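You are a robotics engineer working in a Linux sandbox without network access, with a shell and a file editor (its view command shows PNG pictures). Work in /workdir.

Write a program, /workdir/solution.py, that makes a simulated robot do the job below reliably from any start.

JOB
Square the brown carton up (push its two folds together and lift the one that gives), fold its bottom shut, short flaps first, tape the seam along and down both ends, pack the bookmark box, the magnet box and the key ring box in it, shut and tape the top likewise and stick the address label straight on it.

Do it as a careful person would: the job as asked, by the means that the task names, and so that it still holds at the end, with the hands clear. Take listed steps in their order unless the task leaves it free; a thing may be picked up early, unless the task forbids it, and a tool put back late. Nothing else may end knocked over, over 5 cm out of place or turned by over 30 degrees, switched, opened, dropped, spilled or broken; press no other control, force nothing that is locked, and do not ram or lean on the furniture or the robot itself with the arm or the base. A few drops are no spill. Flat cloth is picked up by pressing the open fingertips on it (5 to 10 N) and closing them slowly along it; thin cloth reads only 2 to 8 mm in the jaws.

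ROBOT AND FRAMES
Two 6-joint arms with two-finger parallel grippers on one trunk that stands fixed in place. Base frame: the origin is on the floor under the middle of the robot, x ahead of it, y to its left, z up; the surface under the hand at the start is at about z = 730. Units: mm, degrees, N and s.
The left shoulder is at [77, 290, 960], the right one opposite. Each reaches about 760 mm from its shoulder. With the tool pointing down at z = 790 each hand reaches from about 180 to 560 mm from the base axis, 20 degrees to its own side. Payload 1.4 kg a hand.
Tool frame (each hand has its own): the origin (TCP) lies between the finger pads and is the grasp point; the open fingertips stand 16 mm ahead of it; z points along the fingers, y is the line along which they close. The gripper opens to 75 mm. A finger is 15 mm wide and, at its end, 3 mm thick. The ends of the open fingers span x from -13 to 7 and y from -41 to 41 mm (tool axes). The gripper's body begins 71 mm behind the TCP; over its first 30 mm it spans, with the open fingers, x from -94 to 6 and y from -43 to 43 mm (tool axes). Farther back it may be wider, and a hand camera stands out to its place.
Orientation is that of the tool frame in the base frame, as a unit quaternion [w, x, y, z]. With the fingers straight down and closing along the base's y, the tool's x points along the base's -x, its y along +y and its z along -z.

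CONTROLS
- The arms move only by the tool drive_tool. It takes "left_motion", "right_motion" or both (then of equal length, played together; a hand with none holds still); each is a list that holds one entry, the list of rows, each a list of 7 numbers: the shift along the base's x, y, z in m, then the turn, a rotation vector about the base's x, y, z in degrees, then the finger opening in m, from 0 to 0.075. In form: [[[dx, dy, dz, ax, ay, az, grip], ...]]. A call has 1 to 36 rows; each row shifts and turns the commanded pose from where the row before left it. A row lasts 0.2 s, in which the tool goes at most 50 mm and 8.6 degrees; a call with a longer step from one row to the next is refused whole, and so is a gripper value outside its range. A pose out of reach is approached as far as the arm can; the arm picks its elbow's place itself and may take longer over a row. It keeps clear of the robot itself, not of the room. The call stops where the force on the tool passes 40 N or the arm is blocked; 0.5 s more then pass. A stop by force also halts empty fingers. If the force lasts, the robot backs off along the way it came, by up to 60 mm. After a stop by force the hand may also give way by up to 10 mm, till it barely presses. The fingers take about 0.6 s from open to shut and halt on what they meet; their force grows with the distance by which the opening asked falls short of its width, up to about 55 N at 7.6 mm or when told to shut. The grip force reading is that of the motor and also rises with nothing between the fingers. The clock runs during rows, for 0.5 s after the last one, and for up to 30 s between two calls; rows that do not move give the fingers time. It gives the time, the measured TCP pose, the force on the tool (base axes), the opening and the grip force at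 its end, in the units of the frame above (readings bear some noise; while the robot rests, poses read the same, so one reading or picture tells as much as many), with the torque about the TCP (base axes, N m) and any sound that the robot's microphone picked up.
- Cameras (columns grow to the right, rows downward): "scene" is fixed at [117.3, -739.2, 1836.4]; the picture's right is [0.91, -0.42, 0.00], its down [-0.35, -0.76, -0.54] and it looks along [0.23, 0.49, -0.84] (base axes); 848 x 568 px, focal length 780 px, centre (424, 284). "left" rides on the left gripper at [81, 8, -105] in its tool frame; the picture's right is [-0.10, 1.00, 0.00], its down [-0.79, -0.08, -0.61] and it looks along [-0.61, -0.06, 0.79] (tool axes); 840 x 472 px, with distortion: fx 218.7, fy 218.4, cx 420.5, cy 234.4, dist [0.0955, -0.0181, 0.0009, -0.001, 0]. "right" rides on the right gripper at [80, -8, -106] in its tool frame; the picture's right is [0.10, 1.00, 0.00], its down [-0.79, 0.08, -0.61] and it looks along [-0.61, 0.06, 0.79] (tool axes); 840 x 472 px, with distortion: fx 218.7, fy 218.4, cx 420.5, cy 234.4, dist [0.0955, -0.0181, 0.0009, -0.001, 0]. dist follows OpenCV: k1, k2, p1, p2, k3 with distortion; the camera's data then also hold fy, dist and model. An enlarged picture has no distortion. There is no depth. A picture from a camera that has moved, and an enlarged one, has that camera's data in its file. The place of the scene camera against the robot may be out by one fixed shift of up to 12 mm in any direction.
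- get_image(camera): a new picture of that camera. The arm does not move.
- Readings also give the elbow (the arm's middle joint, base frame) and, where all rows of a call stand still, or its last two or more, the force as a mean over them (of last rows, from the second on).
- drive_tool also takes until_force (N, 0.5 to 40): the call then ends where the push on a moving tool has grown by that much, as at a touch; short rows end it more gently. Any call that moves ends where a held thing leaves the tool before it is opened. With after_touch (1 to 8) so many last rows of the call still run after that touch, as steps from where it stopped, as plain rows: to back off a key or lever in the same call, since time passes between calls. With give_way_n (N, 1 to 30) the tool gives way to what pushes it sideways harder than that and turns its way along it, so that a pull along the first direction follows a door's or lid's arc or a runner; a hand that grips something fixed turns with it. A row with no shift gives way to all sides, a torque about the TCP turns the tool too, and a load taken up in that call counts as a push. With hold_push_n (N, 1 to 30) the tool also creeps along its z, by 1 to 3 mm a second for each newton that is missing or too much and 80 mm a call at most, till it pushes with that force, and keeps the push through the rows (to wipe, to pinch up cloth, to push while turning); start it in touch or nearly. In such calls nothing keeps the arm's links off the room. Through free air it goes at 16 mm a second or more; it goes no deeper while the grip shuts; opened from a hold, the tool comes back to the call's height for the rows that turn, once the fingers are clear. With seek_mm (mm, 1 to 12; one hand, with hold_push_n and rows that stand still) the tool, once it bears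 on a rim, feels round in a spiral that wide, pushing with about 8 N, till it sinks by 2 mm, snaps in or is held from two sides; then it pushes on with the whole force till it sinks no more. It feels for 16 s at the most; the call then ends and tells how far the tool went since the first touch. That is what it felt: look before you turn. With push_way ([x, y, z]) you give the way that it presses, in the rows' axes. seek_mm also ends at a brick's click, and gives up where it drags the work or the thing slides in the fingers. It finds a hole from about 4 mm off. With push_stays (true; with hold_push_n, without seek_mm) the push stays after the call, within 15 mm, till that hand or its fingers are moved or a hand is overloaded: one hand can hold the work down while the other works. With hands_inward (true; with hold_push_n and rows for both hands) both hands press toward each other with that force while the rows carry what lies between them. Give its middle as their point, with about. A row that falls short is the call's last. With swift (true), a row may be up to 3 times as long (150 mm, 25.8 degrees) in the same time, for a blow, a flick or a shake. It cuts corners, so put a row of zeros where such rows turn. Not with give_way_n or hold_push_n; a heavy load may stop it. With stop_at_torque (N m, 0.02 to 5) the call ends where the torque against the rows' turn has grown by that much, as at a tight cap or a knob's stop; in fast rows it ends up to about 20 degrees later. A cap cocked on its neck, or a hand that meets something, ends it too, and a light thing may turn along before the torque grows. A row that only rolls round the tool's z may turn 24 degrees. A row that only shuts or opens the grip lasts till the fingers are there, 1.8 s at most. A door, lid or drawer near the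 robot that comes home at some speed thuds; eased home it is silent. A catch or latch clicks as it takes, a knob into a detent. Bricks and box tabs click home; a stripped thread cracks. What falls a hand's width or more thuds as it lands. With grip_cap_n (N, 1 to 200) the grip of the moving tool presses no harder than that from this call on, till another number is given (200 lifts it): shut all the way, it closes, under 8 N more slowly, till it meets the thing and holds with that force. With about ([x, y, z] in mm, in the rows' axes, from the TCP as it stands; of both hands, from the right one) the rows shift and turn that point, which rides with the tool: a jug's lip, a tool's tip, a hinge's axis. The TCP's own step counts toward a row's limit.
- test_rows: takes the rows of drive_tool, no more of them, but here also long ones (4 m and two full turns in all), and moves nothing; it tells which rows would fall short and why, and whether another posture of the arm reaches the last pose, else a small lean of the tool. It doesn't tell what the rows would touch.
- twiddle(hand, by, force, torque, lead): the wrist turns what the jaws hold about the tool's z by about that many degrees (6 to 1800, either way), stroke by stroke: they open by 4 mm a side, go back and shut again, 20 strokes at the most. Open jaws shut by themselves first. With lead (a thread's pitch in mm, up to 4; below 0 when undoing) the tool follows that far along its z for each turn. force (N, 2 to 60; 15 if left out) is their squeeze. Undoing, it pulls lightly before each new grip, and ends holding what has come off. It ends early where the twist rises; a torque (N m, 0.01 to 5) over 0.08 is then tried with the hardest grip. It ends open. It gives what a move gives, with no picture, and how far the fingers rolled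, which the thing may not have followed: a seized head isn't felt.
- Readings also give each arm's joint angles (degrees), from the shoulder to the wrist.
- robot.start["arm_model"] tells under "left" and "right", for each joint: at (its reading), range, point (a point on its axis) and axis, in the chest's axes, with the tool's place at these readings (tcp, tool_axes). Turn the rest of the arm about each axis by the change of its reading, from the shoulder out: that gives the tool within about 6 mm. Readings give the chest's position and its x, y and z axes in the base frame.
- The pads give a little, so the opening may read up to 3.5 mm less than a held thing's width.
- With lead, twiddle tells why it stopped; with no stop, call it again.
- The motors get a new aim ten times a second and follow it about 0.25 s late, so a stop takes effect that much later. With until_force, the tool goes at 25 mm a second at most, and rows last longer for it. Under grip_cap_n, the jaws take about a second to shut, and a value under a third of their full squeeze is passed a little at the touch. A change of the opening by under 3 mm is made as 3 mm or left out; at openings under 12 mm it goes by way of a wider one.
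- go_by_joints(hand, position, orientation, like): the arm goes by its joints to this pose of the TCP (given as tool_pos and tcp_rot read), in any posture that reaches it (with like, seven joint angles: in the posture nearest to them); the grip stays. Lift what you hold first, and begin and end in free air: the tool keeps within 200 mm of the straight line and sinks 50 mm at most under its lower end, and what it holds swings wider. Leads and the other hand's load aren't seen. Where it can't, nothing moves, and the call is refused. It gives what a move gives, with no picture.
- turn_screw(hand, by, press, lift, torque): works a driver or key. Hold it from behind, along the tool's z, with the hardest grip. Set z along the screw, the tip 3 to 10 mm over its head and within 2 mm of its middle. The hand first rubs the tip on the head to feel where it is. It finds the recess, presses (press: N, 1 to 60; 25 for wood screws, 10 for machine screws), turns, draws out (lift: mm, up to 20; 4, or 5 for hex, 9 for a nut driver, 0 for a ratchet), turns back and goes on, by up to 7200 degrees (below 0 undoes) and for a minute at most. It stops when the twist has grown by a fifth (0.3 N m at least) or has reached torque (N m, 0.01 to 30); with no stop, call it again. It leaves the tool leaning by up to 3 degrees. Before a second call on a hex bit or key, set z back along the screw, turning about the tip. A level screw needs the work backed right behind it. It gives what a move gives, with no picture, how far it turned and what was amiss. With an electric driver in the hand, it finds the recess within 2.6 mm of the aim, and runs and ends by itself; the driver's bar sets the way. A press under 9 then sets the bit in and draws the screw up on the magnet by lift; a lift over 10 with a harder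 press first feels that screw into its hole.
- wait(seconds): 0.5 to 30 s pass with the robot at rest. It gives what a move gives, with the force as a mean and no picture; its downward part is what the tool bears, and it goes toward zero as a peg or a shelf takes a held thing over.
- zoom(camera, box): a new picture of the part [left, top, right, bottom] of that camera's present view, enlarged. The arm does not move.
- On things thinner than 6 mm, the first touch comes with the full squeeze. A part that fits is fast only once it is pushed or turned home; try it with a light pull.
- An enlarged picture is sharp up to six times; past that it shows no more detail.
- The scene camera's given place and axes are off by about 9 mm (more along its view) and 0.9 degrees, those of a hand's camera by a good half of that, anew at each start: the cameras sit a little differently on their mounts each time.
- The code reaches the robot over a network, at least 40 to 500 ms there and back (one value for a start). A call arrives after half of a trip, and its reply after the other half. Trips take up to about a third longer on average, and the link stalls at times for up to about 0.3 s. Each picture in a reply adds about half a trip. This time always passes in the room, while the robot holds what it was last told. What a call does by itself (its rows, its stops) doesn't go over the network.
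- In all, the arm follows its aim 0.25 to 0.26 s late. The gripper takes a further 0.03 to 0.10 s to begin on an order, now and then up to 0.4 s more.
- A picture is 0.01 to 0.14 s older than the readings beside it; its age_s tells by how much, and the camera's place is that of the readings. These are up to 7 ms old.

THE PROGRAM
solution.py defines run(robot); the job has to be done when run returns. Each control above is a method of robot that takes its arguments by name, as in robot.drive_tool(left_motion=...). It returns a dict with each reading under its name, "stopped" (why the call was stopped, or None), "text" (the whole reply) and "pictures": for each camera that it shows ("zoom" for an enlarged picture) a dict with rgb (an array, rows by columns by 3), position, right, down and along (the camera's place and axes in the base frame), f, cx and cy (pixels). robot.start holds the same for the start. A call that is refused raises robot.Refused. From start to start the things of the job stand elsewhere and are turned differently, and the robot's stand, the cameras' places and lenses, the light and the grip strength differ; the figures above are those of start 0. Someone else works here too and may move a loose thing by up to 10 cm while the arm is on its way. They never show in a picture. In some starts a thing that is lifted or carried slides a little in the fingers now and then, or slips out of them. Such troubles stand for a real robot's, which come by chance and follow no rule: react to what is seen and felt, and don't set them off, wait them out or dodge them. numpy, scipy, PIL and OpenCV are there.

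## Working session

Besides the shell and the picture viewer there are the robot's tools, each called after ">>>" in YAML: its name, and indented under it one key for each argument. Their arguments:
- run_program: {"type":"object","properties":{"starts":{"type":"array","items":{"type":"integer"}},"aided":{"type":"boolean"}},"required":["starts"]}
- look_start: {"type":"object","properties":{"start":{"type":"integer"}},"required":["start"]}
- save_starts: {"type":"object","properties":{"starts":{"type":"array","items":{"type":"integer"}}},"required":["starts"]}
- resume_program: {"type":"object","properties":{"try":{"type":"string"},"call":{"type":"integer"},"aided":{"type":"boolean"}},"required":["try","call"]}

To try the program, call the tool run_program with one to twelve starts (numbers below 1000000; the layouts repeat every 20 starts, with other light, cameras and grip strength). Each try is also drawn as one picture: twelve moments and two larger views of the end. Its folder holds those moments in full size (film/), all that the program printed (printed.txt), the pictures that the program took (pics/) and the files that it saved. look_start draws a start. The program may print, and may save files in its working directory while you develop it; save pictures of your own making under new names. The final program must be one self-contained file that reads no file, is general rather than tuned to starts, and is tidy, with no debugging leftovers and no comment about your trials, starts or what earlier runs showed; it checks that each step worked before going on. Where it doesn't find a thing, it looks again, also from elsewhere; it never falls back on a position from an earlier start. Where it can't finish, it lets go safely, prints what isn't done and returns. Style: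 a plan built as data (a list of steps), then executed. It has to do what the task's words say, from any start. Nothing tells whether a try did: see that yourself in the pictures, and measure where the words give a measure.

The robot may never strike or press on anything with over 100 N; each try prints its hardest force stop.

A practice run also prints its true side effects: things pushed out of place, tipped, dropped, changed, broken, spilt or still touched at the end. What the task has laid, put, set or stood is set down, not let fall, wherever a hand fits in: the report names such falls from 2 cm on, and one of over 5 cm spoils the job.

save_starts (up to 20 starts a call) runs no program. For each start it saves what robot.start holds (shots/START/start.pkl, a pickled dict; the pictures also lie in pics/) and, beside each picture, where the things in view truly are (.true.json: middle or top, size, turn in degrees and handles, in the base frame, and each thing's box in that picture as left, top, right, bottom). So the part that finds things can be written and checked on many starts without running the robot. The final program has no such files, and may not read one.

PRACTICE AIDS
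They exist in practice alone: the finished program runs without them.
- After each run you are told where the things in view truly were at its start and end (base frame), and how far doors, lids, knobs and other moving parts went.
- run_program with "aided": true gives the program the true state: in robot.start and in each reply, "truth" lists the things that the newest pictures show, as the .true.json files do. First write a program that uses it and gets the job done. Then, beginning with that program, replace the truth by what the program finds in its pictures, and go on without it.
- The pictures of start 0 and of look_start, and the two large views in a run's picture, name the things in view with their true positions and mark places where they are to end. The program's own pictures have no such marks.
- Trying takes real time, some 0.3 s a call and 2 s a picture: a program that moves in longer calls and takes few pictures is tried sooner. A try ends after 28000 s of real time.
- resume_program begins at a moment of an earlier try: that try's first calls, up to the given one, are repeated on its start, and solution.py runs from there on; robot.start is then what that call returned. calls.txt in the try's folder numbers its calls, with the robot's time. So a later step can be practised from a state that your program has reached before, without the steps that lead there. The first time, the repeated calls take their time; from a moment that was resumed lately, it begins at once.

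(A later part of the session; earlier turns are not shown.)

```bash
cd /workdir/fin; cat g_clear.py e_find.py
```

```text
# ---------------------------------------------------------------- picking things up and making room

WORK_EDGES = (70, 45, 20)  # the carton is worked on to the right of one of these y, the first if possible
GUN_EDGE = -520  # the tape gun waits to the right of this y
GRASP_Z = TABLE_Z + 22
Grasp = namedtuple("Grasp", "tilt offset flip lean")
Grasp.__doc__ = "How a box is taken across its width: the tool's tilt and place along it, its heading, its lean across it."
BOX_GRASPS = [Grasp(*values, lean) for lean in (0, 12, -12) for values in nearest_first(both_ways(10, 4), (0, 15, -15), (0, 180))]


def box_aim(box, grasp):
    """The open hand round a box."""
    height = GRASP_Z - 0.1 * abs(grasp.tilt) + 0.45 * abs(grasp.lean)
    rotation = box.rotation @ rx(grasp.lean) @ leaning(grasp.flip, grasp.tilt)
    return Aim(at_height(box.at(grasp.offset, 0, 0), height), rotation, min(75.0, box.size[1] + 18 + 0.5 * abs(grasp.lean)))


def grasp_ease(job, hand, name, box, grasp, floor):
    aim = box_aim(box, grasp)
    return job.rig.ease([{hand: aim}, {hand: aim.up(60)}], [name], floor)


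def pick_box(job, hand, name, grasp):
    rig = job.rig
    job.approach(name, {hand: box_aim(job.things[name], grasp).up(60).gripping(75.0)})
    box = job.things[name]
    aim = box_aim(box, grasp)
    rig.move({hand: aim.up(38)})
    rig.settle(hand)
    if rig.move({hand: aim}, speed=5, touch=7):
        rig.move({hand: aim.up(60)})
        job.find(name, hand)
        raise Trouble(f"the fingers met something beside the {name}")
    rig.settle(hand)
    rig.grip([hand], 0.0, 14)
    if abs(rig[hand].gap() - box.size[1] + 2) > 5:
        rig.grip([hand], aim.grip)
        rig.move({hand: aim.up(60)})
        raise Trouble(f"the {name} is not between the fingers")
    job.take(hand, name, box_aim(box, grasp._replace(lean=0)).up(0.45 * abs(grasp.lean)))
    rig.move({hand: rig[hand].aim.up(55)}, speed=12)


def set_down(job, hand, target):
    """Lowers what the hand holds onto the target's place and lets go of it."""
    rig, arm = job.rig, job.rig[hand]
    aim = arm.cargo.aim_for(target)
    rig.move({hand: aim.up(14)}, speed=12)
    arm.correct(0.85, UP)
    rig.move({hand: aim.up(6)}, speed=4)
    rig.move({hand: aim}, speed=3, grip_cap_n=14)
    opening = min(75.0, job.loads[hand].gap + (38 if isinstance(target, Gun) else 20))
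    job.leave(hand, target)
    rig.grip([hand], opening)
    rig.move({hand: arm.aim.up(75)}, loose=True)


def put_back(job, hand):
    """Sets the hand's load down where it was taken from."""
    origin = job.loads[hand].origin
    job.rig.travel({hand: job.rig[hand].cargo.aim_for(origin).up(60)}, speed=30)
    set_down(job, hand, origin)


def move_box(job, hand, name, target, grasp):
    rig = job.rig
    job.park(OTHER[hand])
    pick_box(job, hand, name, grasp)
    there = box_aim(target, grasp._replace(lean=0))
    rig.travel({hand: there.up(55).gripping(0.0)}, speed=30)
    set_down(job, hand, target)
    rig.grip([hand], 75.0)
    if not job.glance(name, [hand]):
        job.find(name, hand)


def best_move(job, hand, name, targets, enough=12):
    """The first of the targets that a box can be moved to with ease: the target and grasp, and the margin."""
    grasps = ((grasp, grasp_ease(job, hand, name, job.things[name], grasp, 2)) for grasp in BOX_GRASPS)
    grasps = list(itertools.islice(((grasp, margin) for grasp, margin in grasps if margin > 2), 30))

    def score(option, floor):
        target, (grasp, margin) = option
        return margin if margin <= floor else min(margin, grasp_ease(job, hand, name, target, grasp._replace(lean=0), floor))

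    option, margin = best(itertools.product(targets, grasps), score, min(enough, max([0] + [m for _, m in grasps])))
    return option and (option[0], option[1][0]), margin


def box_places(job, name, edge):
    """Free places for a box left of the work, the most out of the way first."""
    box, table = job.things[name], job.things["table"]
    solids, places = job.rig.solids("table", name), []
    for x, y, yaw in itertools.product(range(30, 400, 15), range(20, 220, 12), (0, 90, 30, -30)):
        place = box.placed(table.at(x, -y, 0), yaw)
        jaws = np.array([place.at(k, side * (box.size[1] / 2 + 14), 0) for k in (-15, 15) for side in (1, -1)])
        if (place.outline[:, 1].min() > edge + 8 and table.overhang(place.outline) < 45 and place.centre[0] > 215
                and gaps(place.outline, solids).min() > 19 and gaps(jaws, solids).min() > 10):
            places.append((y + 0.15 * x + 0.2 * abs(yaw) + 3 * max(0, table.overhang(place.outline) - 12), place))
    places = [place for _, place in sorted(places, key=lambda entry: entry[0])][:60]
    return [place.placed(place.centre, place.yaw + flip) for place in places for flip in (0, 180)]


def staging(job, names, edge):
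    """Moves that get these boxes out of the way one after the other, or None."""
    before, moves = dict(job.things), []
    for name in names:
        move, margin = best_move(job, LEFT, name, box_places(job, name, edge))
        if margin < 2:
            break
        moves.append((name, *move))
        job.things[name] = move[0]
    job.things.update(before)
    return moves if len(moves) == len(names) else None


def clearing(job):
    """The moves that leave the most room for the carton."""
    for edge in WORK_EDGES:
        in_the_way = {name for name in BOXES if job.things[name].outline[:, 1].min() < edge - 5}
        for order in (order for count in range(4) for order in itertools.permutations(BOXES, count)):
            moves = staging(job, order, edge) if in_the_way <= set(order) else None
            if moves is not None:
                return moves
    raise Trouble("there is no room to set the boxes aside")


def clear_boxes(job):
    """Sets the boxes that lie in the way of the carton aside, to the left."""
    for name, target, grasp in clearing(job):
        move_box(job, LEFT, name, target, grasp)


# -- the tape gun

def gun_aim(gun, along, tool):
    return Aim(gun.at(along, -17, 0), gun.rotation @ tool, 60.0)


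def carrying_grasp(gun, along=-60, tilt=10):
    return gun_aim(gun, along, leaning(0, tilt))


def working_grasp(gun, tilt=18):
    return gun_aim(gun, -38, leaning(0, tilt, 180))


def gun_moments(aim):
    return [{RIGHT: aim}, {RIGHT: aim.up(90)}]


def pick_gun(job, grasp):
    rig = job.rig
    job.find(GUN, RIGHT)
    job.approach(GUN, {RIGHT: grasp(job.things[GUN]).up(90).gripping(75.0)})
    aim = grasp(job.things[GUN])
    rig.move({RIGHT: aim.up(45)})
    rig.settle(RIGHT)
    if rig.move({RIGHT: aim}, speed=5, touch=7):
        rig.move({RIGHT: aim.up(90)})
        raise Trouble("the fingers met something beside the tape gun's handle")
    rig.settle(RIGHT)
    rig.grip([RIGHT], 0.0)
    if not 17 < rig[RIGHT].gap() < 26:
        rig.grip([RIGHT], aim.grip)
        rig.move({RIGHT: aim.up(90)})
        raise Trouble("the tape gun's handle is not between the fingers")
    job.take(RIGHT, GUN, rig[RIGHT].here())


def shift_gun(job, target):
    """Carries the gun, just off the table, to another place."""
    rig, gun = job.rig, job.things[GUN]
    grasp = choose(itertools.product((-60, -85, -110), (0, 10, 20, 30, 38, -10)), lambda grasp, floor: rig.ease(
        [moment for place in (gun, target) for moment in gun_moments(carrying_grasp(place, *grasp))], [GUN], floor),
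        "move the tape gun", enough=12)
    pick_gun(job, lambda place: carrying_grasp(place, *grasp))
    cargo, lifted = rig[RIGHT].cargo, rig[RIGHT].aim.up(18)
    job.gun_home = job.gun_home or job.loads[RIGHT].origin
    rig.move({RIGHT: lifted}, {RIGHT: cargo.aim_for(target).up(18)}, speed=10, turn=4)
    set_down(job, RIGHT, target)
    job.find(GUN, RIGHT)
    if displacement(job.things[GUN], target) > 25:
        raise Trouble("the tape gun is not where it was to be set down")


def ready_gun(job):
    """Lays the gun out of the carton's way, turned so that it can be taken for taping."""
    gun = job.things[GUN]

    def score(place, floor):
        moments = gun_moments(carrying_grasp(place)) + gun_moments(working_grasp(place))
        return min(job.rig.ease(moments, [GUN], floor), job.space(place, GUN, overhang=70),
                   GUN_EDGE + 25 - place.outline[:, 1].max())

    spots = itertools.product(range(280, 480, 20), range(-700, -520, 20), (35, 45, 55))
    places = sorted((gun.placed(vec(x, y, 0), yaw) for x, y, yaw in spots), key=lambda place: displacement(gun, place))
    job.park(LEFT)
    shift_gun(job, choose(places, score, "lay the tape gun ready"))


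def return_gun(job):
    job.park(LEFT)
    shift_gun(job, job.things[GUN].placed(job.gun_home.centre, job.gun_home.yaw))


# ---------------------------------------------------------------- finding things in views

Fit = namedtuple("Fit", "thing match seen")
Fit.__doc__ = "A fitted thing, the share of its visible edges that the views bear out, and their length (mm)."


def edge_samples(thing, spacing=None):
    """For points along the thing's sharp edges: which edge each lies on, and how far along it."""
    edges = np.array(thing.edges())
    counts = np.maximum(1, np.round(np.linalg.norm(edges[:, 1] - edges[:, 0], axis=1) / (spacing or thing.spacing)))
    counts = counts.astype(int) * thing.sharp()
    return np.repeat(np.arange(len(edges)), counts), np.concatenate([(np.arange(n) + 0.5) / max(n, 1) for n in counts])


def edge_points(thing, samples):
    edges = np.array(thing.edges())[samples[0]] @ thing.rotation.T + thing.centre
    return edges[:, 0] + (edges[:, 1] - edges[:, 0]) * samples[1][:, None], unit(edges[:, 1] - edges[:, 0])


def hidden(eye, points, blocks):
    """Which points lie behind one of the blocks."""
    if not blocks:
        return np.zeros(len(points), bool)
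    solids = stacked(blocks)
    start = (eye - solids.centre)[:, None] @ solids.rotation
    way = unit(points - eye) @ solids.rotation + 1e-9
    half = np.maximum(solids.half - 1.5, 0.1)[:, None]
    a, b = (-half - start) / way, (half - start) / way
    entry, leave = np.minimum(a, b).max(-1), np.maximum(a, b).min(-1)
    return ((entry < leave) & (entry > 0) & (entry < np.linalg.norm(points - eye, axis=1) - 2.5)).any(0)


def in_picture(view, points, tangents):
    """Pixels of edge points, the edges' normals there, and pixels per mm along them."""
    pixels = view.pixels(points)
    along = view.pixels(points + tangents) - pixels + 1e-9
    return pixels, unit(along)[:, ::-1] * (1, -1), np.linalg.norm(along, axis=1)


def rough_fits(thing, views, others, spans, keep=4):
    """Tries all poses and shapes within the spans, coarsely. Gives the best few that differ."""
    def steps(name, step):
        return step * np.arange(-(spans.get(name, 0) // step), spans.get(name, 0) // step + 1)

    size = np.linalg.norm(np.reshape(thing.edges(), (-1, 3)), axis=1).max()
    shifts = np.array([(x, y, 0) for x in steps("x", 7) for y in steps("y", 7)], "f4")
    names = [name for name in spans if name not in ("x", "y")]
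    results = []
    for amounts in itertools.product(*(steps(name, min(6, 600 / size) if name == "yaw" else 6) for name in names)):
        shape = thing
        for name, amount in zip(names, amounts):
            shape = shape.varied(name, amount)
        points, tangents = edge_points(shape, edge_samples(shape, 1.6 * shape.spacing))
        screens, score = shape.screens(), np.zeros(len(shifts))
        for view in views:
            plain = ~hidden(view.centre, points, screens + (others if len(shifts) < 200 else []))
            normals = in_picture(view, points[plain], tangents[plain])[1]
            directions = np.round(np.degrees(np.arctan2(normals[:, 1], normals[:, 0])) / 22.5).astype(int) % 8
            moved = points[plain].astype("f4") + shifts[:, None]
            pixels = view.pixels(moved)
            shown = view.shows(moved, pixels)
            cell = np.where(shown[..., None], pixels / 2 + 0.5, 0).astype(int)
            score += ((view.edge_maps[directions, cell[..., 1], cell[..., 0]].astype("f4") - 0.4) * shown).sum(1)
        results += [(score[i], replace(shape, centre=shape.centre + shifts[i])) for i in np.argsort(-score)[:12]]
    chosen, samples = [], edge_samples(thing, 4 * thing.spacing)
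    for _, shape in sorted(results, key=lambda result: -result[0]):
        points = edge_points(shape, samples)[0]
        if all(np.linalg.norm(points - other, axis=1).max() > 17 for _, other in chosen):
            chosen.append((shape, points))
            if len(chosen) == keep:
                break
    return [shape for shape, _ in chosen]


def edge_offsets(view, pixels, normals, reach):
    """How far along its normal the best edge lies from each pixel, and how strong that is."""
    offsets = np.arange(-reach - 0.5, reach + 0.51, 0.5)
    grid = (pixels[:, None] + offsets[:, None] * normals[:, None]).astype("f4")
    sideways_ = (1.5 * normals[:, None, ::-1] * (1, -1)).astype("f4")
    slopes = (sum(cv2.remap(image, grid + k * sideways_, None, cv2.INTER_LINEAR) / 3 for k in (-1, 0, 1))
              for image in view.slopes)
    strength = edge_strength(*slopes, normals[:, None, :1], normals[:, None, 1:])
    peaks = (strength[:, 1:-1] >= strength[:, :-2]) & (strength[:, 1:-1] >= strength[:, 2:])
    strength = strength[:, 1:-1] * peaks
    pick = (strength * np.exp(-(offsets[1:-1] / reach) ** 2 / 2)).argmax(1)
    return offsets[1:-1][pick], strength[np.arange(len(pick)), pick]


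def refine(thing, views, others, names, reaches=(7, 6, 5, 4, 3, 3, 2.5, 2, 2)):
    """Draws the thing's edges onto those in the views, by varying the named values."""
    match = seen = 0
    for reach in reaches:
        samples = edge_samples(thing)
        points, tangents = edge_points(thing, samples)
        moved = [edge_points(thing.varied(name, 0.1), samples)[0] for name in names]
        screens, rows, found = thing.screens() + others, [], []
        for view in views:
            pixels, normals, scale = in_picture(view, points, tangents)
            use = view.shows(points, pixels) & (scale > 0.15) & ~hidden(view.centre, points, screens)
            if use.any():
                slopes = [((view.pixels(p[use]) - pixels[use]) * normals[use]).sum(1) / 0.1 for p in moved]
                rows.append(np.reshape(slopes, (len(names), use.sum())).T)
                found.append(edge_offsets(view, pixels[use], normals[use], reach))
        if not rows:
            return Fit(thing, 0, 0)
        rows, (offset, strength) = np.vstack(rows), np.hstack(found)
        change = np.zeros(len(names))
        for _ in range(4):
            weight = strength ** 2 / (1 + ((offset - rows @ change) / (0.4 * reach)) ** 2)
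            change = np.linalg.solve(rows.T @ (rows * weight[:, None]) + 0.05 * np.eye(len(names)), rows.T @ (weight * offset))
        for name, amount in zip(names, change):
            thing = thing.varied(name, amount)
        match, seen = float(np.mean(np.minimum(strength / 0.45, 1) ** 2)), len(offset) * thing.spacing
    return Fit(thing, match, seen)


def locate(thing, views, others, spans, free=()):
    """The best fit of a thing within the spans; the values named in free are only refined."""
    names = list(dict.fromkeys([*spans, *free]))
    fits = [refine(rough, views, others, names) for rough in rough_fits(thing, views, others, spans)]
    return max(fits, key=lambda fit: (fit.match - 0.3) * fit.seen)


def colours_from_above(views, sheet):
    """Each view's colours on a level sheet, and where it looks down on that steeply enough."""
    points = sheet_points(sheet)
    for view in views:
        colours, valid = view.sample(view.colours(), points)
        valid &= unit(view.centre - points)[..., 2] > 0.5
        valid &= ~hidden(view.centre, points.reshape(-1, 3), ROBOT_BODY).reshape(valid.shape)
        yield view, colours, valid


def table_tints(views):
    """For each camera: how it renders the colour of the table."""
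    sheet, tints = from_above(TABLE_Z, 10, 520, 310, 150, -650), {}
    for hand in HANDS:
        colours = np.vstack([c[valid] for view, c, valid in colours_from_above(views, sheet) if view.hand == hand])
        tints[hand] = np.median(colours[colours[:, 0] > np.median(colours[:, 0])], 0)
    return tints


def coloured(hue):
    """A test for one colour, given as its difference from the table's."""
    def likeness(colours):
        return np.clip(2 - 2.5 * np.linalg.norm(colours[..., 1:] - hue, axis=-1) / norm(hue), 0, 1)
    return likeness


def white_on_dark(colours):
    return np.clip(colours[..., 0] + 0.6, -0.7, 0.7) * coloured(vec(-0.14, -0.26))(colours)


def spot(views, tints, z, likeness, shapes, yaws, near=None, step=3):
    """Where shapes (outline and weight, the later ones on top) best cover a colour, seen from above."""
    sheet = from_above(z, step)
    total = count = 0
    for view, colours, valid in colours_from_above(views, sheet):
        total, count = total + likeness(colours - tints[view.hand]) * valid, count + valid
    image, points = (total / np.maximum(count, 1)).astype("f4"), sheet_points(sheet)
    allowed = True if near is None else np.linalg.norm(points[..., :2] - near[:2], axis=-1) < 170
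    radius = int(max(np.linalg.norm(np.array(outline)[:, 0, :2], axis=1).max() for outline, _ in shapes) / step) + 2

    def answer(yaw):
        kernel = np.zeros((2 * radius + 1,) * 2, "f4")
        for outline, weight in shapes:
            corners = radius - (np.array(outline)[:, 0] @ rz(yaw).T)[:, 1::-1] / step
            cv2.fillPoly(kernel, [np.round(corners * 8).astype("i4")], weight, shift=3)
        cover = cv2.filter2D(image, -1, kernel / kernel[kernel > 0].sum(), borderType=cv2.BORDER_CONSTANT) * allowed
        return float(cover.max()), points.reshape(-1, 3)[cover.argmax()], yaw

    return max(map(answer, yaws), key=lambda result: result[0])


BOXES = {"bookmark box": ((160, 42, 24), vec(-0.34, -0.05)),
         "magnet box": ((110, 55, 32), vec(-0.06, 0.17)),
         "key ring box": ((85, 52, 28), vec(0.18, -0.37))}
TEAL = vec(-0.8, -0.25)
NEARBY = {"x": 7, "y": 7, "yaw": 6}


def find_box(name, views, tints, others, near=None, floor=TABLE_Z):
    size, hue = BOXES[name]
    shapes = [(rectangle(0, 0, size[0] / 2 + 12, size[1] / 2 + 12, 0), -0.5), (rectangle(0, 0, size[0] / 2, size[1] / 2, 0), 1)]
    cover, place, yaw = spot(views, tints, floor + 0.7 * size[2], coloured(hue), shapes, range(-90, 90, 15), near)
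    box = Box(at_height(place, floor + size[2] / 2), rz(yaw), size)
    return locate(box, views, others, {"x": 21, "y": 21, "yaw": 90}) if cover > 0.2 else Fit(box, 0, 0)


def find_gun(views, tints, others, near=None):
    shapes = [(circle(*GUN_HUB[:2], 50, 0), -1), (circle(*GUN_HUB[:2], 36, 0), 1), (rectangle(-88, -17, 64, 13, 0), 1)]
    cover, place, yaw = spot(views, tints, TABLE_Z + 50, coloured(TEAL), shapes, range(-180, 180, 5), near)
    gun = Gun(at_height(place, TABLE_Z + 29), rz(yaw))
    return locate(gun, views, others, {"x": 14, "y": 14, "yaw": 12}) if cover > 0.2 else Fit(gun, 0, 0)


def find_feeder(views, tints, others, near=None):
    shapes = [(rectangle(25, 0, 59, 60, 0), -1.5), (rectangle(0, 0, *LABEL_HALF, 0), 1)]
    cover, place, yaw = spot(views, tints, TABLE_Z + 75, white_on_dark, shapes, range(-80, 81, 5), near)
    feeder = Feeder(place, rz(yaw))
    return locate(feeder, views, others, NEARBY) if cover > 0.2 else Fit(feeder, 0, 0)


def find_leaflet(views, face):
    """Fits the leaflet's outline, starting from points on its face."""
    middle = np.median(face, 0)
    normal = np.linalg.svd(face - face.mean(0), full_matrices=False)[2][2]
    rotation = rz(wrap(heading(normal), 0, 180))
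    foot = middle - rotation @ ry(30)[:, 2] * (middle[2] - TABLE_Z) / cos_sin(30)[0]
    options = [Leaflet(foot + rotation @ (0, shift, 0), rotation) for shift in range(-140, 141, 8)]
    fits = [refine(leaflet, views, ROBOT_BODY, (), (4,)) for leaflet in options]
    return refine(max(fits, key=lambda fit: fit.match).thing, views, ROBOT_BODY, ("x", "y", "yaw"))


def find_table(views, others):
    rough = locate(Table(vec(220, 250, TABLE_Z), np.eye(3)), views[::2], others, {"x": 130, "y": 110})
    return refine(rough.thing, views, others, ("x", "y", "z", "yaw", "roll", "pitch"))


def find_flat_carton(views, others):
    carton = Carton(vec(400, -240, 0), ry(-90), 3.0).resting()
    return locate(carton, views, others, {"x": 170, "y": 190, "yaw": 50})
```

```bash
cd /workdir/; cat dev/hook.py; cat dev/ed.py; cat dev/why.py
```

```text
# ======================= DEV HOOKS =======================
import pickle, time, base64, zlib, traceback, copy, builtins, sys, types
np.set_printoptions(precision=1, suppress=True, linewidth=200)
_log = open('log.txt', 'w')
def log(*a): builtins.print(*a, file=_log, flush=True)
class Spy:
    def __init__(s, rb):
        s.rb, s.start, s.Refused, s.n, s.truth, s.r, s.pics = rb, rb.start, rb.Refused, 0, {}, rb.start, 0
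        s.note(rb.start)
    def note(s, r):
        for t in r.get('truth', []): s.truth[t['name'].replace('brown carton ', '')] = t
    def __getattr__(s, name):
        def call(**k):
            r = getattr(s.rb, name)(**k); s.n += 1; s.note(r)
            if name in ('get_image', 'zoom'): s.pics += 1; return r
            s.r = r
            extra = [l.split(';')[0][:110] for l in r['text'].split('\n') if l and not l.startswith(('left_', 'right_', 'time_s', 'chest', 'left joints', 'right joints'))]
            f = sys._getframe(1); names = []
            while f:
                if f.f_code.co_name not in ('send', '<lambda>', 'run', '<module>', 'follow') and 'solution' in f.f_code.co_filename: names.append(f'{f.f_code.co_name}:{f.f_lineno}' if f.f_code.co_name not in ('move', 'travel', 'grip', 'settle', 'feel_down') else f.f_code.co_name[0])
                f = f.f_back
            hs = [h for h in HANDS if h + '_motion' in k]
            def true(h):
                q = vec(*r[h + '_joint angles'])[[0, 1, 3, 4, 5, 6]]; p, R = RIG[0][h].pose(q + RIG[0][h].model.error(q)); return p + R @ TIP
            def lag(h):
                if norm(r[h + '_contact_force']) < 7: return ''
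                return ' d' + str(np.round(RIG[0][h].sent[0] + 1000 * np.sum(k[h + '_motion'][0], 0)[:3] - r[h + '_tool_pos']).astype(int).tolist())
            log(f'#{s.n}', '/'.join([n for n in names if len(n) > 1][:1] + [n for n in names if len(n) == 1][-1:]), *[f'{h[0].upper()}{true(h).round().astype(int).tolist()} F{np.round(r[h + "_contact_force"]).astype(int).tolist()} g{r[h + "_finger_gap"]:.0f}{lag(h)}'.replace(', ', ',') for h in hs], s.state(), *(['>>'] + extra if extra else []))
            return r
        return call
    def state(s):
        T = s.truth; f = lambda n: (f'{T[n]["now"]:.0f}' if n in T else '?')
        o = (f'c{np.round(s.carton()[0]).astype(int).tolist()}'.replace(', ', ',') + ' w' + f('left wall') if 'left wall' in T else '') + ''.join(' ' + e[0] + ':' + ','.join(f(f'{a} {e} flap') for a in ('left', 'right', 'front', 'back')) for e in ('bottom', 'top') if 'left wall' in T)
        o = o.replace('-0,', '0,').replace('-0 ', '0 ')
        if o == getattr(s, 'last', None): return ''
        s.last = o; return o
    def carton(s):
        T = s.truth
        if 'right wall' in T: return ((vec(*T['left wall']['centre']) + T['right wall']['centre']) / 2,)
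        return (vec(*T['left wall']['centre']),)
RIG = []; SPY = []; _views = open('views.pkl', 'wb')
_rig_init, _view_init = Rig.__init__, View.__init__
def _ri(self, robot): _rig_init(self, robot); RIG[:] = [self]
def _vi(self, rig, hand):
    _view_init(self, rig, hand); self.number = SPY[0].pics
    pickle.dump(dict({k: v for k, v in self.__dict__.items() if k not in ('rgb', 'free_range')}, truth=dict(SPY[0].truth), call=SPY[0].n), _views); _views.flush()
Rig.__init__, View.__init__ = _ri, _vi
class Pk(pickle.Pickler):
    def persistent_id(s, o):
        if isinstance(o, Spy): return 'robot'
        if isinstance(o, View): return 'view'
        if o is _Job: return 'class _Job'
        if isinstance(o, type) and globals().get(o.__name__) is o and o.__module__ not in ('builtins', 'numpy'): return 'class ' + o.__name__
class Un(pickle.Unpickler):
    def persistent_load(s, i): return SPY[0] if i == 'robot' else None if i == 'view' else globals()[i[6:]]
def dump(o, name):
    with open(name, 'wb') as f: Pk(f).dump(o)
def undump(b):
    import io
    return Un(io.BytesIO(b)).load()
def upgrade(job):
    for k, v in dict(holding=False, loads={}, lost=set()).items(): job.__dict__.setdefault(k, v)
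    return job
_sight = Job.sight_load
def _sl(self, hand, cameras):
    arm = self.rig[hand]; a = arm.cargo; name = self.loads[hand].name
    if not globals().get('DRY'): dump(self, f'load{SPY[0].pics + len(cameras):03d}.pkl')
    try: _sight(self, hand, cameras)
    finally:
        b = arm.cargo; p = GUN_ROLLER if name == GUN else vec(0, 0, 0); T = SPY[0].truth if SPY[0] else {}
        log(f'  load {name.split()[0]} p{SPY[0] and SPY[0].pics} shift{(b.at(*p) - a.at(*p)).round(1).tolist()} turn{turn_of(a.rotation.T @ b.rotation).round(1).tolist()}', truth_error(name, b.carried(arm.here()), T))
Job.sight_load = _sl
def spy(robot): SPY[:] = [Spy(robot)]; return SPY[0]
_accept = Job.accept
def truth_error(name, thing, T):
    try:
        if name == CARTON:
            W = np.array([T[n + ' wall']['centre'] for n in ('left', 'right', 'back') if n + ' wall' in T], float)
            M = np.array([thing.at(*thing.wall(s)[0]) for s in SIDES]); E = M[cdist(W, M).argmin(1)] - W
            return f'err{E.mean(0).round().astype(int).tolist()}~{np.abs(E - E.mean(0)).max():.0f} sh{thing.shear:.0f} fl{np.round(thing.flaps).astype(int).tolist()}'
        t = T[{GUN: 'teal tape gun', FEEDER: 'address label'}.get(name, name)]
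        return f'err{(thing.centre - t["centre"]).round().astype(int).tolist()} {wrap(thing.yaw - t["yaw"], 0, 90):.1f}'
    except Exception as e: return '?'
def _acc(self, name, fit):
    ok = _accept(self, name, fit); t = fit.thing
    log(f'  see {name.split()[0]} p{SPY[0].pics} m{fit.match:.2f}/{fit.seen} {t.centre.round().astype(int).tolist()} y{t.yaw:.0f} {truth_error(name, t, SPY[0].truth)}'.replace(', ', ','), '' if ok else 'REJECTED')
    if not globals().get('DRY'): dump(dict(name=name, fit=fit, things=self.things, pics=SPY[0].pics, models={h: self.rig[h].model for h in HANDS}), f'fit{SPY[0].pics:03d}.pkl') if SPY[0].pics > 25 or RESUME else None
    return ok
Job.accept = _acc
RESUME = globals().get('RESUME'); STOP = globals().get('STOP', 999); TRIES = globals().get('DEV_TRIES', TRIES)
def print(*a): log('PRINT', *a)
_attempt, _run, _Job = attempt, run, Job
def attempt(job, step):
    if job.rig.heard: log('HEARD', *job.rig.heard); job.rig.heard.clear()
    k = [id(s) for s in PLAN].index(id(step)); first = RESUME[0] if RESUME else 0
    if k < first or k > STOP: return True
    t = time.process_time(); log(f'== {k} {step.words}')
    try: ok = _attempt(job, step)
    except Exception: log(traceback.format_exc()[-900:]); raise
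    log(f'== {k} {"done" if ok else "FAILED"} call {SPY[0].n + (RESUME[2] if RESUME else 0)} cpu {time.process_time() - t:.0f}')
    if ok: dump(job, f'state{k + 1:02d}_{SPY[0].n + (RESUME[2] if RESUME else 0)}.pkl')
    return ok
def run(robot):
    global Job
    robot = spy(robot)
    if RESUME:
        job = undump(zlib.decompress(base64.b64decode(RESUME[1]))); RIG[:] = [job.rig]; Job = lambda robot: job; upgrade(job)
        if globals().get('PATCH'): PATCH(job)
    _run(robot)
import os
def sub(f,a,b):
    f=f if '/' in f else '/workdir/fin/'+[n for n in sorted(os.listdir('/workdir/fin')) if n.startswith(f)][0]
    s=open(f).read(); assert s.count(a)==1,(f,s.count(a),a); open(f,'w').write(s.replace(a,b))
from dry3 import *
def part(i,n):
    F=2*len(FINGER)
    return 'finger' if i<F else 'body' if i<TOOL_BALLS-1 else 'cam' if i==TOOL_BALLS-1 else 'cargo' if i<n-ARM_BALLS else ['wrist']*3+['elbow']+['fore']*7+['upper']*5 and (['wrist']*3+['elbow']+['fore']*7+['upper']*5)[i-n+ARM_BALLS]
def why(job,moments,without=(CARTON,),below=20):
    rig=job.rig; out=[]
    for k,m in enumerate(moments):
        B=[]
        for h in sorted(m.keys()&HANDS):
            aim=m[h]; q,mg=rig[h].solve(aim)
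            if q is None: out.append(f'{k}{h[0]}:far{mg:.0f}'); continue
            qr=q-rig[h].model.offsets; j=np.minimum(qr-LIMITS[:,0],LIMITS[:,1]-qr).argmin()
            if 3*mg<below: out.append(f'{k}{h[0]}:J{j+1}={qr[j]:.0f}({3*mg:.0f})')
            own=balls(h,rig[h].model.links(q),aim.grip,m.get('cargo',{}).get(h)); B.append(own)
            S={'robot':ROBOT_BODY,**{n:t.blocks() for n,t in job.things.items() if n not in without and n!='table'}}
            for n,b in S.items():
                g=gaps(own[:-5,:3],stacked(b)).min(0)-own[:-5,3]
                if g.min()<below: out.append(f'{k}{h[0]}:{part(g.argmin(),len(own))}-{n.split()[0]}({g.min():.0f})')
            for n,b in (('table',job.things['table'].blocks()),('at',m['at'].blocks() if 'at' in m else [])):
                if not b: continue
                depth=np.linalg.norm(((own[:,:3]-aim.tcp)@aim.rotation-TIP)[:,::2],axis=1); depth[TOOL_BALLS:len(own)-ARM_BALLS]=0
                c=np.where(depth>26,(gaps(own[:,:3],stacked(b)).min(0)-own[:,3])*np.maximum(1,90/np.maximum(depth,1)),1e9)
                if c.min()<below: out.append(f'{k}{h[0]}:{part(c.argmin(),len(own))}-{n}({c.min():.0f})')
        if len(B)>1 and apart(*B)<below: out.append(f'{k}:arms({apart(*B):.0f})')
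    return ' '.join(out)
def near(job,t,without=(CARTON,)):
    return ' '.join(f'{n.split()[0]}:{g:.0f}' for n,g in [(n,gaps(t.outline,stacked(b)).min()) for n,b in {'robot':ROBOT_BODY,**{n:x.blocks() for n,x in job.things.items() if n not in without and n!='table'}}.items()] if g<30)
def state(n,k):
    job=undump(open(f'/tmp/off/dry{n}_{k}.pkl' if k else f'/tmp/off/fail{n}.pkl','rb').read()); job.rig.robot=Mock(upgrade(job)); return job
```

```bash
cd /workdir/dev; cat dry3.py; ls -t /workdir/runs | head -8; ./S 82; W=170 ./T 082_start7 7 1 45
```

```text
"""dry3.py FIRST LAST LAYOUTS... : plans steps on a mock from the surveyed state"""
import sys; sys.path.insert(0,'/workdir/dev')
from off import *
import time,traceback,io
mod.DRY=True; mod.print=print=builtins.print
class Mock:
    class Refused(Exception): pass
    def __init__(s,job): s.job=job; s.rows=0; s.calls=0; s.n=0; s.pics=0; s.truth={}
    def drive_tool(s,**k):
        rig=s.job.rig; r={**rig[LEFT].reading,**rig[RIGHT].reading,'stopped':None,'text':''}; s.calls+=1
        for h in HANDS:
            if h+'_motion' not in k: continue
            rows=k[h+'_motion'][0]; p,R=rig[h].sent; s.rows+=len(rows); assert 0<len(rows)<=36
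            if k.get('until_force')==4: rows=rows[:max(1,len(rows)//2)]; r['stopped']="as much as was asked; on the row's line"
            for w in rows:
                assert norm(w[:3])<.0501 and norm(w[3:6])<8.61 and 0<=w[6]<=.075,w
                p=p+np.array(w[:3])*1000; R=spin(w[3:6])@R; r[h+'_finger_gap']=w[6]*1000
            if r[h+'_finger_gap']==0:
                f=sys._getframe(); r[h+'_finger_gap']=rig[h].gap() if rig[h].cargo is not None else 3
                while f:
                    if f.f_code.co_name=='pick_box': r[h+'_finger_gap']=BOXES[f.f_locals['name']][0][1]-2
                    if f.f_code.co_name=='pick_gun': r[h+'_finger_gap']=22
                    f=f.f_back
            q,m=inverse(h,p,R); x,y,z,w=Rotation.from_matrix(R).as_quat()
            r.update({h+'_tool_pos':p,h+'_tcp_rot':[w,x,y,z],h+'_joint angles':np.insert(q,2,0)})
        return r
    def wait(s,**k): return {**s.job.rig[LEFT].reading,**s.job.rig[RIGHT].reading,'stopped':None,'text':''}
class NoView:
    def __init__(s,rig,hand): rig.robot.pics+=1
mod.View=NoView; mod.locate=lambda t,*a,**k: Fit(t,1,1000); mod.refine=mod.locate; Job.accept=mod._accept; Job.sight_load=mod._sight; Rig.settle=lambda *a:None
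_choose=mod.choose; CH=[]
def choose(options,score,what,enough=25,least=2):
    t=time.process_time(); o,m=best(options,score,enough)
    if not what.startswith('look') or m<least: CH.append(f'{"".join(w[0] for w in what.split())}:{m:.0f}'+(f'@{o.centre[0]:.0f},{o.centre[1]:.0f},{o.yaw:.0f}' if isinstance(o,Thing) else f'={o}' if isinstance(o,(int,float)) else '')+(f'({time.process_time()-t:.0f}s)' if time.process_time()-t>4 else ''))
    if m<least: raise Trouble('no room to '+what)
    return o
mod.choose=choose
def surveyed(n):
    f=sorted(g for g in glob.glob('/workdir/runs/*/state01_*.pkl') if int(g.split('start')[1].split('/')[0])%20==n and int(g.split('/')[3][:3])>=72)
    if f: return undump(open(f[-1],'rb').read())
    job=obj('072_start6','state01'); T=true_things(n); th=job.things
    if os.path.exists(f'/tmp/off/things{n}.pkl'):
        L=undump(open(f'/tmp/off/things{n}.pkl','rb').read())
        for t in L:
            name={Feeder:FEEDER,Carton:CARTON,Gun:GUN,Table:'table',Leaflet:'leaflet'}.get(type(t)) or next(k for k in BOXES if BOXES[k][0]==tuple(t.size))
            th[name]=t
        return job
if __name__=='__main__':
  first,last=int(sys.argv[1]),int(sys.argv[2])
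  for n in map(int,sys.argv[3:] or range(20)):
    job=surveyed(n) if first==1 else undump(open(f'/tmp/off/dry{n}_{first}.pkl','rb').read()) if os.path.exists(f'/tmp/off/dry{n}_{first}.pkl') else None
    if job is None: continue
    m=job.rig.robot=Mock(upgrade(job)); CH.clear(); t=time.process_time(); res='ok'
    for k in range(first,last+1):
        if os.path.exists(f'/tmp/off/dry{n}_{k+1}.pkl'): os.remove(f'/tmp/off/dry{n}_{k+1}.pkl')
    for k in range(first,last+1):
        try: PLAN[k].action(job,*PLAN[k].arguments)
        except Exception as e:
            res=f'FAIL {k} {e!r:.90} '+' '.join(f'{f.name}:{f.lineno}' for f in traceback.extract_tb(e.__traceback__)[1:][-4:]); job.rig.robot=None; dump(job,f'/tmp/off/fail{n}.pkl'); break
        job.rig.robot=None; dump(job,f'/tmp/off/dry{n}_{k+1}.pkl'); job.rig.robot=m
    print(n,res,f'{m.calls}c {m.pics}p {time.process_time()-t:.0f}s',*(CH if os.environ.get('V') or res!='ok' else []),flush=True)
082_start3
082_start7
082_start2
081_start2
081_start7
081_start3
080_start3
079_start3
082_start2: last step 3 FAILED cpu 81 rej 24
    Trying to square the carton up: the carton can't be found.
    Trying to square the carton up: the carton can't be found.
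    Trying to square the carton up: the carton can't be found.
082_start3: last step 7 FAILED cpu 124 rej 22
    About to square the carton up: the carton has moved.
    About to square the carton up: the carton has moved.
    Trying to square the carton up: the carton can't be found.
    About to square the carton up: the carton has moved.
    About to fold the bottom's long flaps: the carton has moved.
    Trying to fold the bottom's long flaps: left hand out of reach, approached as far as the arm can: row 23 (row 23: the arm would meet the robot's body.
    About to fold the bottom's long flaps: the carton has moved.
    About to fold the bottom's long flaps: the carton has moved.
    Trying to fold the bottom's long flaps: the carton has not come along.
    About to fold the bottom's long flaps: the carton has moved.
082_start7: last step 7 FAILED cpu 74 rej 8
    Trying to fold the bottom's long flaps: left hand out of reach, approached as far as the arm can: row 1 (row 1: the arm can't take that pose from this posture.
    About to fold the bottom's long flaps: the carton has moved.
    Trying to fold the bottom's long flaps: the carton has not come along.
    About to fold the bottom's long flaps: the carton has moved.
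    Trying to fold the bottom's long flaps: the carton has not come along.
== 7 fold the bottom's long flaps
  see carton p54 m0.97/1440 [378,-79,861] y0 err[-5,-4,0]~2 sh88 fl[-1,66,1,67] 
#214 pinch_long/m L[459,39,987] F[1,0,0] g50 
#216 pinch_long/m L[458,-10,961] F[0,-1,0] g50 
#217 pinch_long/g L[459,-10,960] F[-2,0,0] g2 c[380,-73,862] w87 b:68,68,-1,-1
#218 fold_far/m L[417,7,962] F[2,0,2] g2 c[412,-95,862] w88 b:68,68,-1,0
#219 fold_far/t R[377,-134,1028] F[-2,0,-1] g75 
  see carton p56 m0.75/2592 [409,-99,861] y46 err[-2,-4,-1]~1 sh87 fl[1,64,0,69] 
#222 fold_far/m R[385,-125,945] F[0,0,1] g75 
#224 fold_far/m R[388,-128,905] F[2,-2,2] g75 c[412,-94,861] w88 b:92,94,-1,0
#225 bend_long/m L[392,-16,950] F[0,1,3] g3 c[410,-94,861] w88 b:92,95,-1,40
#226 fold_far/m L[383,-30,941] F[-3,1,9] g3 d[3,6,-7] R[463,-114,950] F[3,1,0] g0 c[406,-102,866] w88 b:87,89,-14,60
#227 fold_far/m R[467,-111,939] F[2,2,4] g0 c[406,-103,864] w88 b:87,89,-15,61
#228 leave_long/g L[384,-33,941] F[1,-1,1] g26 c[389,-121,861] w88 b:84,89,-2,41 t:0,0,1,-0 >> left hand out of reach, approached as far as the arm can: row 1 (row 1: the
PRINT Trying to fold the bottom's long flaps: left hand out of reach, approached as far as the arm can: row 1 (row 1: the arm can't take that pose from this posture.
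#229 free_hands:2797 
#230 back_off/m L[335,-11,993] F[0,0,-2] g26 c[353,-95,861] w88 b:81,88,-2,30
#231 back_off/m R[453,-125,1033] F[-3,0,-2] g25 c[344,-96,861] w88 b:81,88,-2,30
  see carton p57 m0.37/1168 [413,-87,861] y49 err[18,19,0]~69 sh87 fl[39,67,-1,60] REJECTED
  see carton p58 m0.34/1936 [418,-88,861] y45 err[24,20,0]~74 sh87 fl[48,63,-1,69] REJECTED
  see carton p58 m0.55/1712 [515,-131,861] y34 err[83,-1,0]~89 sh87 fl[41,69,-3,66] REJECTED
  see carton p59 m0.30/4096 [416,-105,861] y50 err[21,1,0]~67 sh87 fl[43,74,-3,65] REJECTED
  see carton p59 m0.91/3552 [341,-98,861] y34 err[-3,-2,0]~1 sh87 fl[32,76,-3,87] 
PRINT About to fold the bottom's long flaps: the carton has moved.
  see carton p60 m0.78/1520 [343,-103,861] y36 err[-1,-6,0]~3 sh87 fl[37,78,-11,86] 
#244 pinch_long/m L[302,12,973] F[0,1,0] g50 
#247 pinch_long/m L[344,-12,948] F[-2,1,0] g50 
#248 pinch_long/g L[346,-15,951] F[-1,1,0] g2 c[343,-99,864] w88 b:82,88,-2,36
#249 fold_far/m L[414,9,955] F[-1,0,-1] g2 c[400,-100,878] w88 b:71,88,-2,14
#250 fold_far/t R[376,-134,1030] F[0,0,0] g75 c[400,-99,878] w88 b:71,88,-2,14
  see carton p62 m0.33/2832 [399,-97,861] y44 err[-1,3,-11]~12 sh90 fl[-1,76,-12,78] REJECTED
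PRINT Trying to fold the bottom's long flaps: the carton has not come along.
#253 free_hands:2797 
#254 back_off/m L[387,38,1031] F[0,1,-1] g28 c[388,-77,861] w88 b:71,88,-2,14
#255 back_off/m R[362,-150,1096] F[-1,-2,0] g75 
  see carton p63 m0.49/1168 [398,-94,861] y45 err[5,-10,0]~34 sh87 fl[9,72,-3,79] REJECTED
  see carton p64 m0.40/2000 [405,-90,861] y46 err[13,-6,0]~35 sh87 fl[4,77,-21,90] REJECTED
  see carton p64 m0.89/1872 [386,-81,861] y27 err[-2,-4,0]~1 sh87 fl[-3,70,-3,88] 
PRINT About to fold the bottom's long flaps: the carton has moved.
  see carton p65 m0.76/1184 [383,-83,861] y27 err[-4,-7,0]~1 sh87 fl[0,68,-2,80] 
#265 pinch_long/m L[403,56,991] F[-1,1,0] g50 
#268 pinch_long/m L[425,16,958] F[-1,1,0] g50 
#269 pinch_long/g L[427,14,961] F[-1,0,0] g2 c[386,-82,868] w88 b:68,78,-2,5
#270 fold_far/m L[420,9,960] F[1,0,6] g2 c[416,-96,868] w89 b:68,78,-2,7
#271 fold_far/t R[375,-135,1029] F[-1,-1,0] g75 
```

```bash
cd /workdir/dev; grep -l "far" c*.py | head; wc -l c*.py; grep -n "def " c6.py c7.py c8.py c9.py c10.py c11.py | head -60
```

```text
c7.py
   16 c1.py
   60 c10.py
   29 c11.py
   23 c2.py
   71 c3.py
   21 c4.py
   34 c5.py
   50 c6.py
   40 c7.py
   40 c8.py
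   29 c9.py
   12 cam.py
  425 total
c6.py:1:def upright(b):
c6.py:6:def pick(h,way,cands,g):
c6.py:18:def fold(b,short,peak,r=60,g=0,off=0):
c6.py:21:    def pt(h,phi,lift):
c6.py:23:    def obs(h,phi):
c6.py:35:def shear(b,spot,yaw1,peak=150):
c6.py:37:    def at(c,yaw,th,up=0,g=0,back=0):
c6.py:44:def carry(b,spot,yaw1):
c6.py:46:    def at(c,yaw,up=0,g=0,back=0):
c7.py:2:def fold(b,short,peak,r=60,g=0,off=0,tilt=35,pitch=18,zc=None):
c7.py:5:    def pt(h,phi,lift):
c7.py:13:def longs(b,spot,yaw,ga=76):
c7.py:15:    def B(k,phi,back=0,g=0):
c7.py:17:    def on(k,phi,lift,u,r=55): co,si=cs(phi); return c+Q@[k*(81.7-r*si+lift*co),u,51+r*co+lift*si]
c8.py:3:def gun(b):
c8.py:6:def take_gun(b):
c8.py:14:def gunpose(c,Q,u,dz,psi,w=0):
c8.py:16:def gunframe(b):
c8.py:21:def where(b,tag,pic=True):
c8.py:25:    def __init__(s,b,c,Q): s.b,s.c,s.Q=b,c+[0,0,52.7],Q; s.dp=V(0,0,0); s.dR=np.eye(3); s.off=V(0,0,0); s.offR=np.eye(3)
c8.py:26:    def rot(s,psi): return s.Q@Rz(-90)@N0@Rz(psi)
c8.py:27:    def read(s):
c8.py:29:    def calib(s):
c8.py:31:    def at(s,u,dz,psi,pu=0,pz=0):
c8.py:34:    def go(s,u,dz,psi,pu=0,pz=0,free=(1,1,1),v=8,tag=None):
c8.py:38:def gun_boxes(o,R):
c9.py:1:def put_gun(b,c,yaw):
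c9.py:5:def grip(h,c,R,beta,i,side,at,off):
c9.py:10:def tip_over(b,s1,y1,sq=7,az=22,v=12,groups=((1,2),(3,4),(5,6,7),(8,)),come=True):
c9.py:16:    def at(i,off,up=0): return {h:grip(h,P[i][0]+[0,0,up],P[i][1],*G[h],off) for h in H}
c9.py:23:def rigid(b):
c9.py:25:def upright(b):
c9.py:27:def carton(b):
c10.py:1:def side_tool(head,e,k):
c10.py:3:def legged(c,R): return [box(c+R@[0,0,-39],R,[83.4,113.4,92])]
c10.py:4:def best_tool(h,way,cands,g=0,skip=22):
c10.py:18:def yaw_of(Q): return np.degrees(np.arctan2(Q[1,0],Q[0,0]))
c10.py:20:def steer(b,spot,yaw1):
c10.py:28:def tip(b,c=None,Q=None):
c10.py:37:    def Rr(th,back=0):
c10.py:41:    def rep(t): b.look(); cc,RR,_=carton(b); print('   th',t,cc,'err',cc-body(t)[0],'tilt',np.degrees(np.arccos(abs(RR[2,0]))))
c10.py:49:def lying(b):
c10.py:51:def stand2(b,spot,yaw1,c0=None,R0=None,lift=1):
c10.py:56:    def rep(c): b.look(); cc,a,n=rigid(b); print('   err',cc-c,'axis',a*100,b.angles())
c11.py:1:def settle(b,h,p,R,n=2,tag=None):
c11.py:8:def thing(b,n):
c11.py:10:def relay(b,n,spot):
c11.py:20:def pack(b,n,C,Q,k,u,w):
```

```bash
cd /workdir/dev; sed -n 13,40p c7.py; cat > /tmp/v1.py <<'E'
import sys; sys.path.insert(0,'/workdir/dev')
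from why import *
def lp(carton, side, angle, tilt,u,reach,grip=0.0):
    sign = 1 if side == "far" else -1
    return Aim(carton.on_flap(side, angle, reach, u * sign), carton.rotation @ ry(-sign * angle) @ leaning(-90, tilt), grip)
for n,k in ((7,8),(7,19),(2,8),(2,19)):
  job=state(n,k); c=job.carton.folded(far=0,near=0,left=70,right=70); print(n,k,c.centre.round(),round(c.yaw))
  for tilt,u,reach in ((58,86,58),(70,90,58),(76,86,58),(76,90,58),(70,90,64),(70,94,62)):
    out=[]
    for a,g in ((0,50),(42,0),(60,26),(66,26)):
        aim=lp(c,'far',a,tilt,u,reach,g); q,m=job.rig[LEFT].solve(aim)
        if q is None: out.append('none'); continue
        B=balls(LEFT,job.rig[LEFT].model.links(q),g); P=c.blocks()
        near_=(gaps(B[:,:3],stacked([P[7]])).min(0)-B[:,3]).min(); left_=(gaps(B[:,:3],stacked([P[3],P[4],P[6]])).min(0)-B[:,3]).min()
        out.append(f'{a}: n{near_:.0f} l{left_:.0f} j{m:.0f} e{job.rig.ease([{LEFT:aim}],[CARTON]):.0f}')
    print('  ',tilt,u,reach,' | '.join(out))
E
python3 /tmp/v1.py
```

```text
def longs(b,spot,yaw,ga=76):
    c,Q=upright(b)
    def B(k,phi,back=0,g=0):
        M=Q@Ry(-k*phi); R=M@tool(-90,ga); return (c+Q@[k*81.7,86,51]+M@[0,0,58]-back*R[:,2],R,g)
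    def on(k,phi,lift,u,r=55): co,si=cs(phi); return c+Q@[k*(81.7-r*si+lift*co),u,51+r*co+lift*si]
    travel(b,right=PARK['right'],left=B(1,0,70,50)); b.go(dict(left=B(1,0,0,50))); b.go(dict(left=B(1,0)),tag='pinch')
    c0=c; y0=np.degrees(np.arctan2(Q[1,0],Q[0,0])); st=[]
    for t in np.linspace(0,1,6)[1:]: c=c0+(V(*spot,c0[2])-c0)*t; Q=Rz(y0+(yaw-y0)*t); st.append(dict(left=B(1,0)))
    b.go(*st,v=12,w=4); b.look(); b.show('moved')
    if not DRY: c2,Q2=upright(b); print(c2-c,rotvec(Q2@Q.T))
    else: b.truth['left wall']['centre']=c+Q@[0,111,0]; b.truth['right wall']['centre']=c-Q@[0,111,0]; b.note=lambda r:0; c2,Q2=c,Q
    RA=Q2@tool(0,15); pa=c2+Q2@[-35,0,47]-RA@TIP
    travel(b,right=(pa+Q@[-20,0,125],Q@tool(0,25),75)); b.go(dict(right=(pa+[0,0,35],RA)),dict(right=(pa+[0,0,-5],),v=10),tag='hold')
    b.go(*[dict(left=B(1,f)) for f in(10,20,30,42)],w=5,tag='42')
    RP=Q@Ry(-18)@tool(-90,0); A=lambda phi,lift,up=0:(on(1,phi,lift,-45,62)-RP@TIP+[0,0,up],RP,0)
    b.go(dict(right=(pa+Q@[-10,0,110],Q@tool(0,22))),dict(left=B(1,54)),dict(left=B(1,66),right=A(66,5,70)),dict(right=A(66,5,10)),dict(right=A(66,-2),v=5),tag='A on')
    b.go(dict(left=B(1,66,0,26)),lax=True,tag='open'); b.go(dict(left=B(1,66,70,26)),tag='B off')
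    b.go(dict(right=A(78,0)),dict(right=(*loaded('right',*A(90,2)[:2],[0,0,-8]),0)),v=8,tag='far90')
    c,Q=upright(b)
    travel(b,left=B(-1,0,70,50)); b.go(dict(left=B(-1,0,0,50))); b.go(dict(left=B(-1,0)),tag='pinch')
    b.go(*[dict(left=B(-1,f)) for f in(10,20,30,42)],w=5,tag='42'); b.go(*[dict(left=B(-1,f)) for f in(54,68)],w=5,tag='68'); b.look()
    b.go(*[dict(left=B(-1,f)) for f in(54,38)],w=5,tag='38')
    b.go(dict(left=B(-1,38,0,34)),lax=True,tag='open'); b.go(dict(left=B(-1,38,70,34)),tag='B off')
    c,Q=upright(b)
    RN=Q@tool(-90,40); N=lambda phi,lift,up=0,F=0:(*loaded('left',on(-1,phi,lift,72,62)+Q@[19,0,up]-RN@TIP,RN,Q@[F*cs(phi)[0],0,-F*cs(phi)[1]]),34)
    travel(b,left=N(36,20,45)); b.go(dict(left=N(36,15)))
    b.go(*[dict(left=N(f,2,0,F)) for f,F in((36,0),(48,1),(60,2.5))],v=8,tag='near60'); b.go(*[dict(left=N(f,2,0,F)) for f,F in((75,4),(90,6))],v=8,tag='near90')
    b.go(dict(left=N(90,5,0,12),right=(b.cmd['right'][0]+[0,0,10],)),v=4); shift(b,'right',[0,0,70]); b.show('held')
7 8 [ 425. -100.  861.] 46
   58 86 58 0: n117 l33 j55 e166 | 42: n22 l20 j49 e147 | 60: n-9 l-2 j43 e122 | 66: n-8 l-4 j40 e104
   70 90 58 0: n119 l35 j42 e125 | 42: n35 l22 j37 e110 | 60: n7 l0 j32 e96 | 66: n4 l-3 j26 e78
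   76 86 58 0: n118 l35 j37 e112 | 42: n40 l22 j33 e99 | 60: n14 l-1 j24 e71 | 66: n11 l-4 j18 e55
   76 90 58 0: n119 l36 j36 e109 | 42: n43 l23 j32 e97 | 60: n17 l0 j23 e70 | 66: n14 l-3 j18 e54
   70 90 64 0: n120 l41 j43 e128 | 42: n35 l26 j37 e112 | 60: n4 l3 j33 e100 | 66: n1 l-3 j27 e81
   70 94 62 0: n120 l40 j41 e124 | 42: n37 l26 j36 e109 | 60: n8 l3 j33 e98 | 66: n6 l-2 j26 e78
7 19 [ 425. -100.  783.] 46
   58 86 58 0: n117 l33 j46 e127 | 42: n22 l20 j43 e106 | 60: n-9 l-2 j34 e56 | 66: n-8 l-4 j27 e38
   70 90 58 0: n119 l35 j34 e98 | 42: n35 l22 j26 e79 | 60: n7 l0 j12 e31 | 66: n4 l-3 j7 e14
   76 86 58 0: n118 l35 j29 e85 | 42: n40 l22 j15 e45 | 60: n14 l-1 j3 e10 | 66: n11 l-4 j-1 e-201
   76 90 58 0: n119 l36 j29 e85 | 42: n43 l23 j15 e44 | 60: n17 l0 j3 e8 | 66: n14 l-3 j-1 e-201
   70 90 64 0: n120 l41 j34 e103 | 42: n35 l26 j28 e83 | 60: n4 l3 j13 e34 | 66: n1 l-3 j8 e16
   70 94 62 0: n120 l40 j33 e100 | 42: n37 l26 j27 e80 | 60: n8 l3 j12 e32 | 66: n6 l-2 j7 e14
2 8 [ 425. -100.  861.] 46
   58 86 58 0: n117 l33 j54 e130 | 42: n22 l20 j48 e134 | 60: n-9 l-2 j42 e122 | 66: n-8 l-4 j39 e104
   70 90 58 0: n119 l35 j40 e121 | 42: n35 l22 j36 e108 | 60: n7 l0 j30 e91 | 66: n4 l-3 j24 e72
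   76 86 58 0: n118 l35 j36 e107 | 42: n40 l22 j32 e97 | 60: n14 l-1 j22 e65 | 66: n11 l-4 j16 e49
   76 90 58 0: n119 l36 j35 e105 | 42: n43 l23 j31 e94 | 60: n17 l0 j21 e64 | 66: n14 l-3 j16 e48
   70 90 64 0: n120 l41 j41 e123 | 42: n35 l26 j37 e110 | 60: n4 l3 j32 e95 | 66: n1 l-3 j25 e76
   70 94 62 0: n120 l40 j40 e120 | 42: n37 l26 j35 e106 | 60: n8 l3 j31 e93 | 66: n6 l-2 j24 e73
2 19 [ 425. -100.  783.] 46
   58 86 58 0: n117 l33 j44 e127 | 42: n22 l20 j42 e106 | 60: n-9 l-2 j33 e56 | 66: n-8 l-4 j26 e35
   70 90 58 0: n119 l35 j32 e97 | 42: n35 l22 j24 e73 | 60: n7 l0 j10 e31 | 66: n4 l-3 j5 e14
   76 86 58 0: n118 l35 j26 e79 | 42: n40 l22 j13 e38 | 60: n14 l-1 j1 e3 | 66: n11 l-4 j-3 e-203
   76 90 58 0: n119 l36 j26 e78 | 42: n43 l23 j12 e36 | 60: n17 l0 j0 e1 | 66: n14 l-3 j-4 e-204
   70 90 64 0: n120 l41 j33 e99 | 42: n35 l26 j26 e77 | 60: n4 l3 j11 e34 | 66: n1 l-3 j6 e16
   70 94 62 0: n120 l40 j32 e95 | 42: n37 l26 j25 e74 | 60: n8 l3 j10 e31 | 66: n6 l-2 j5 e15
```

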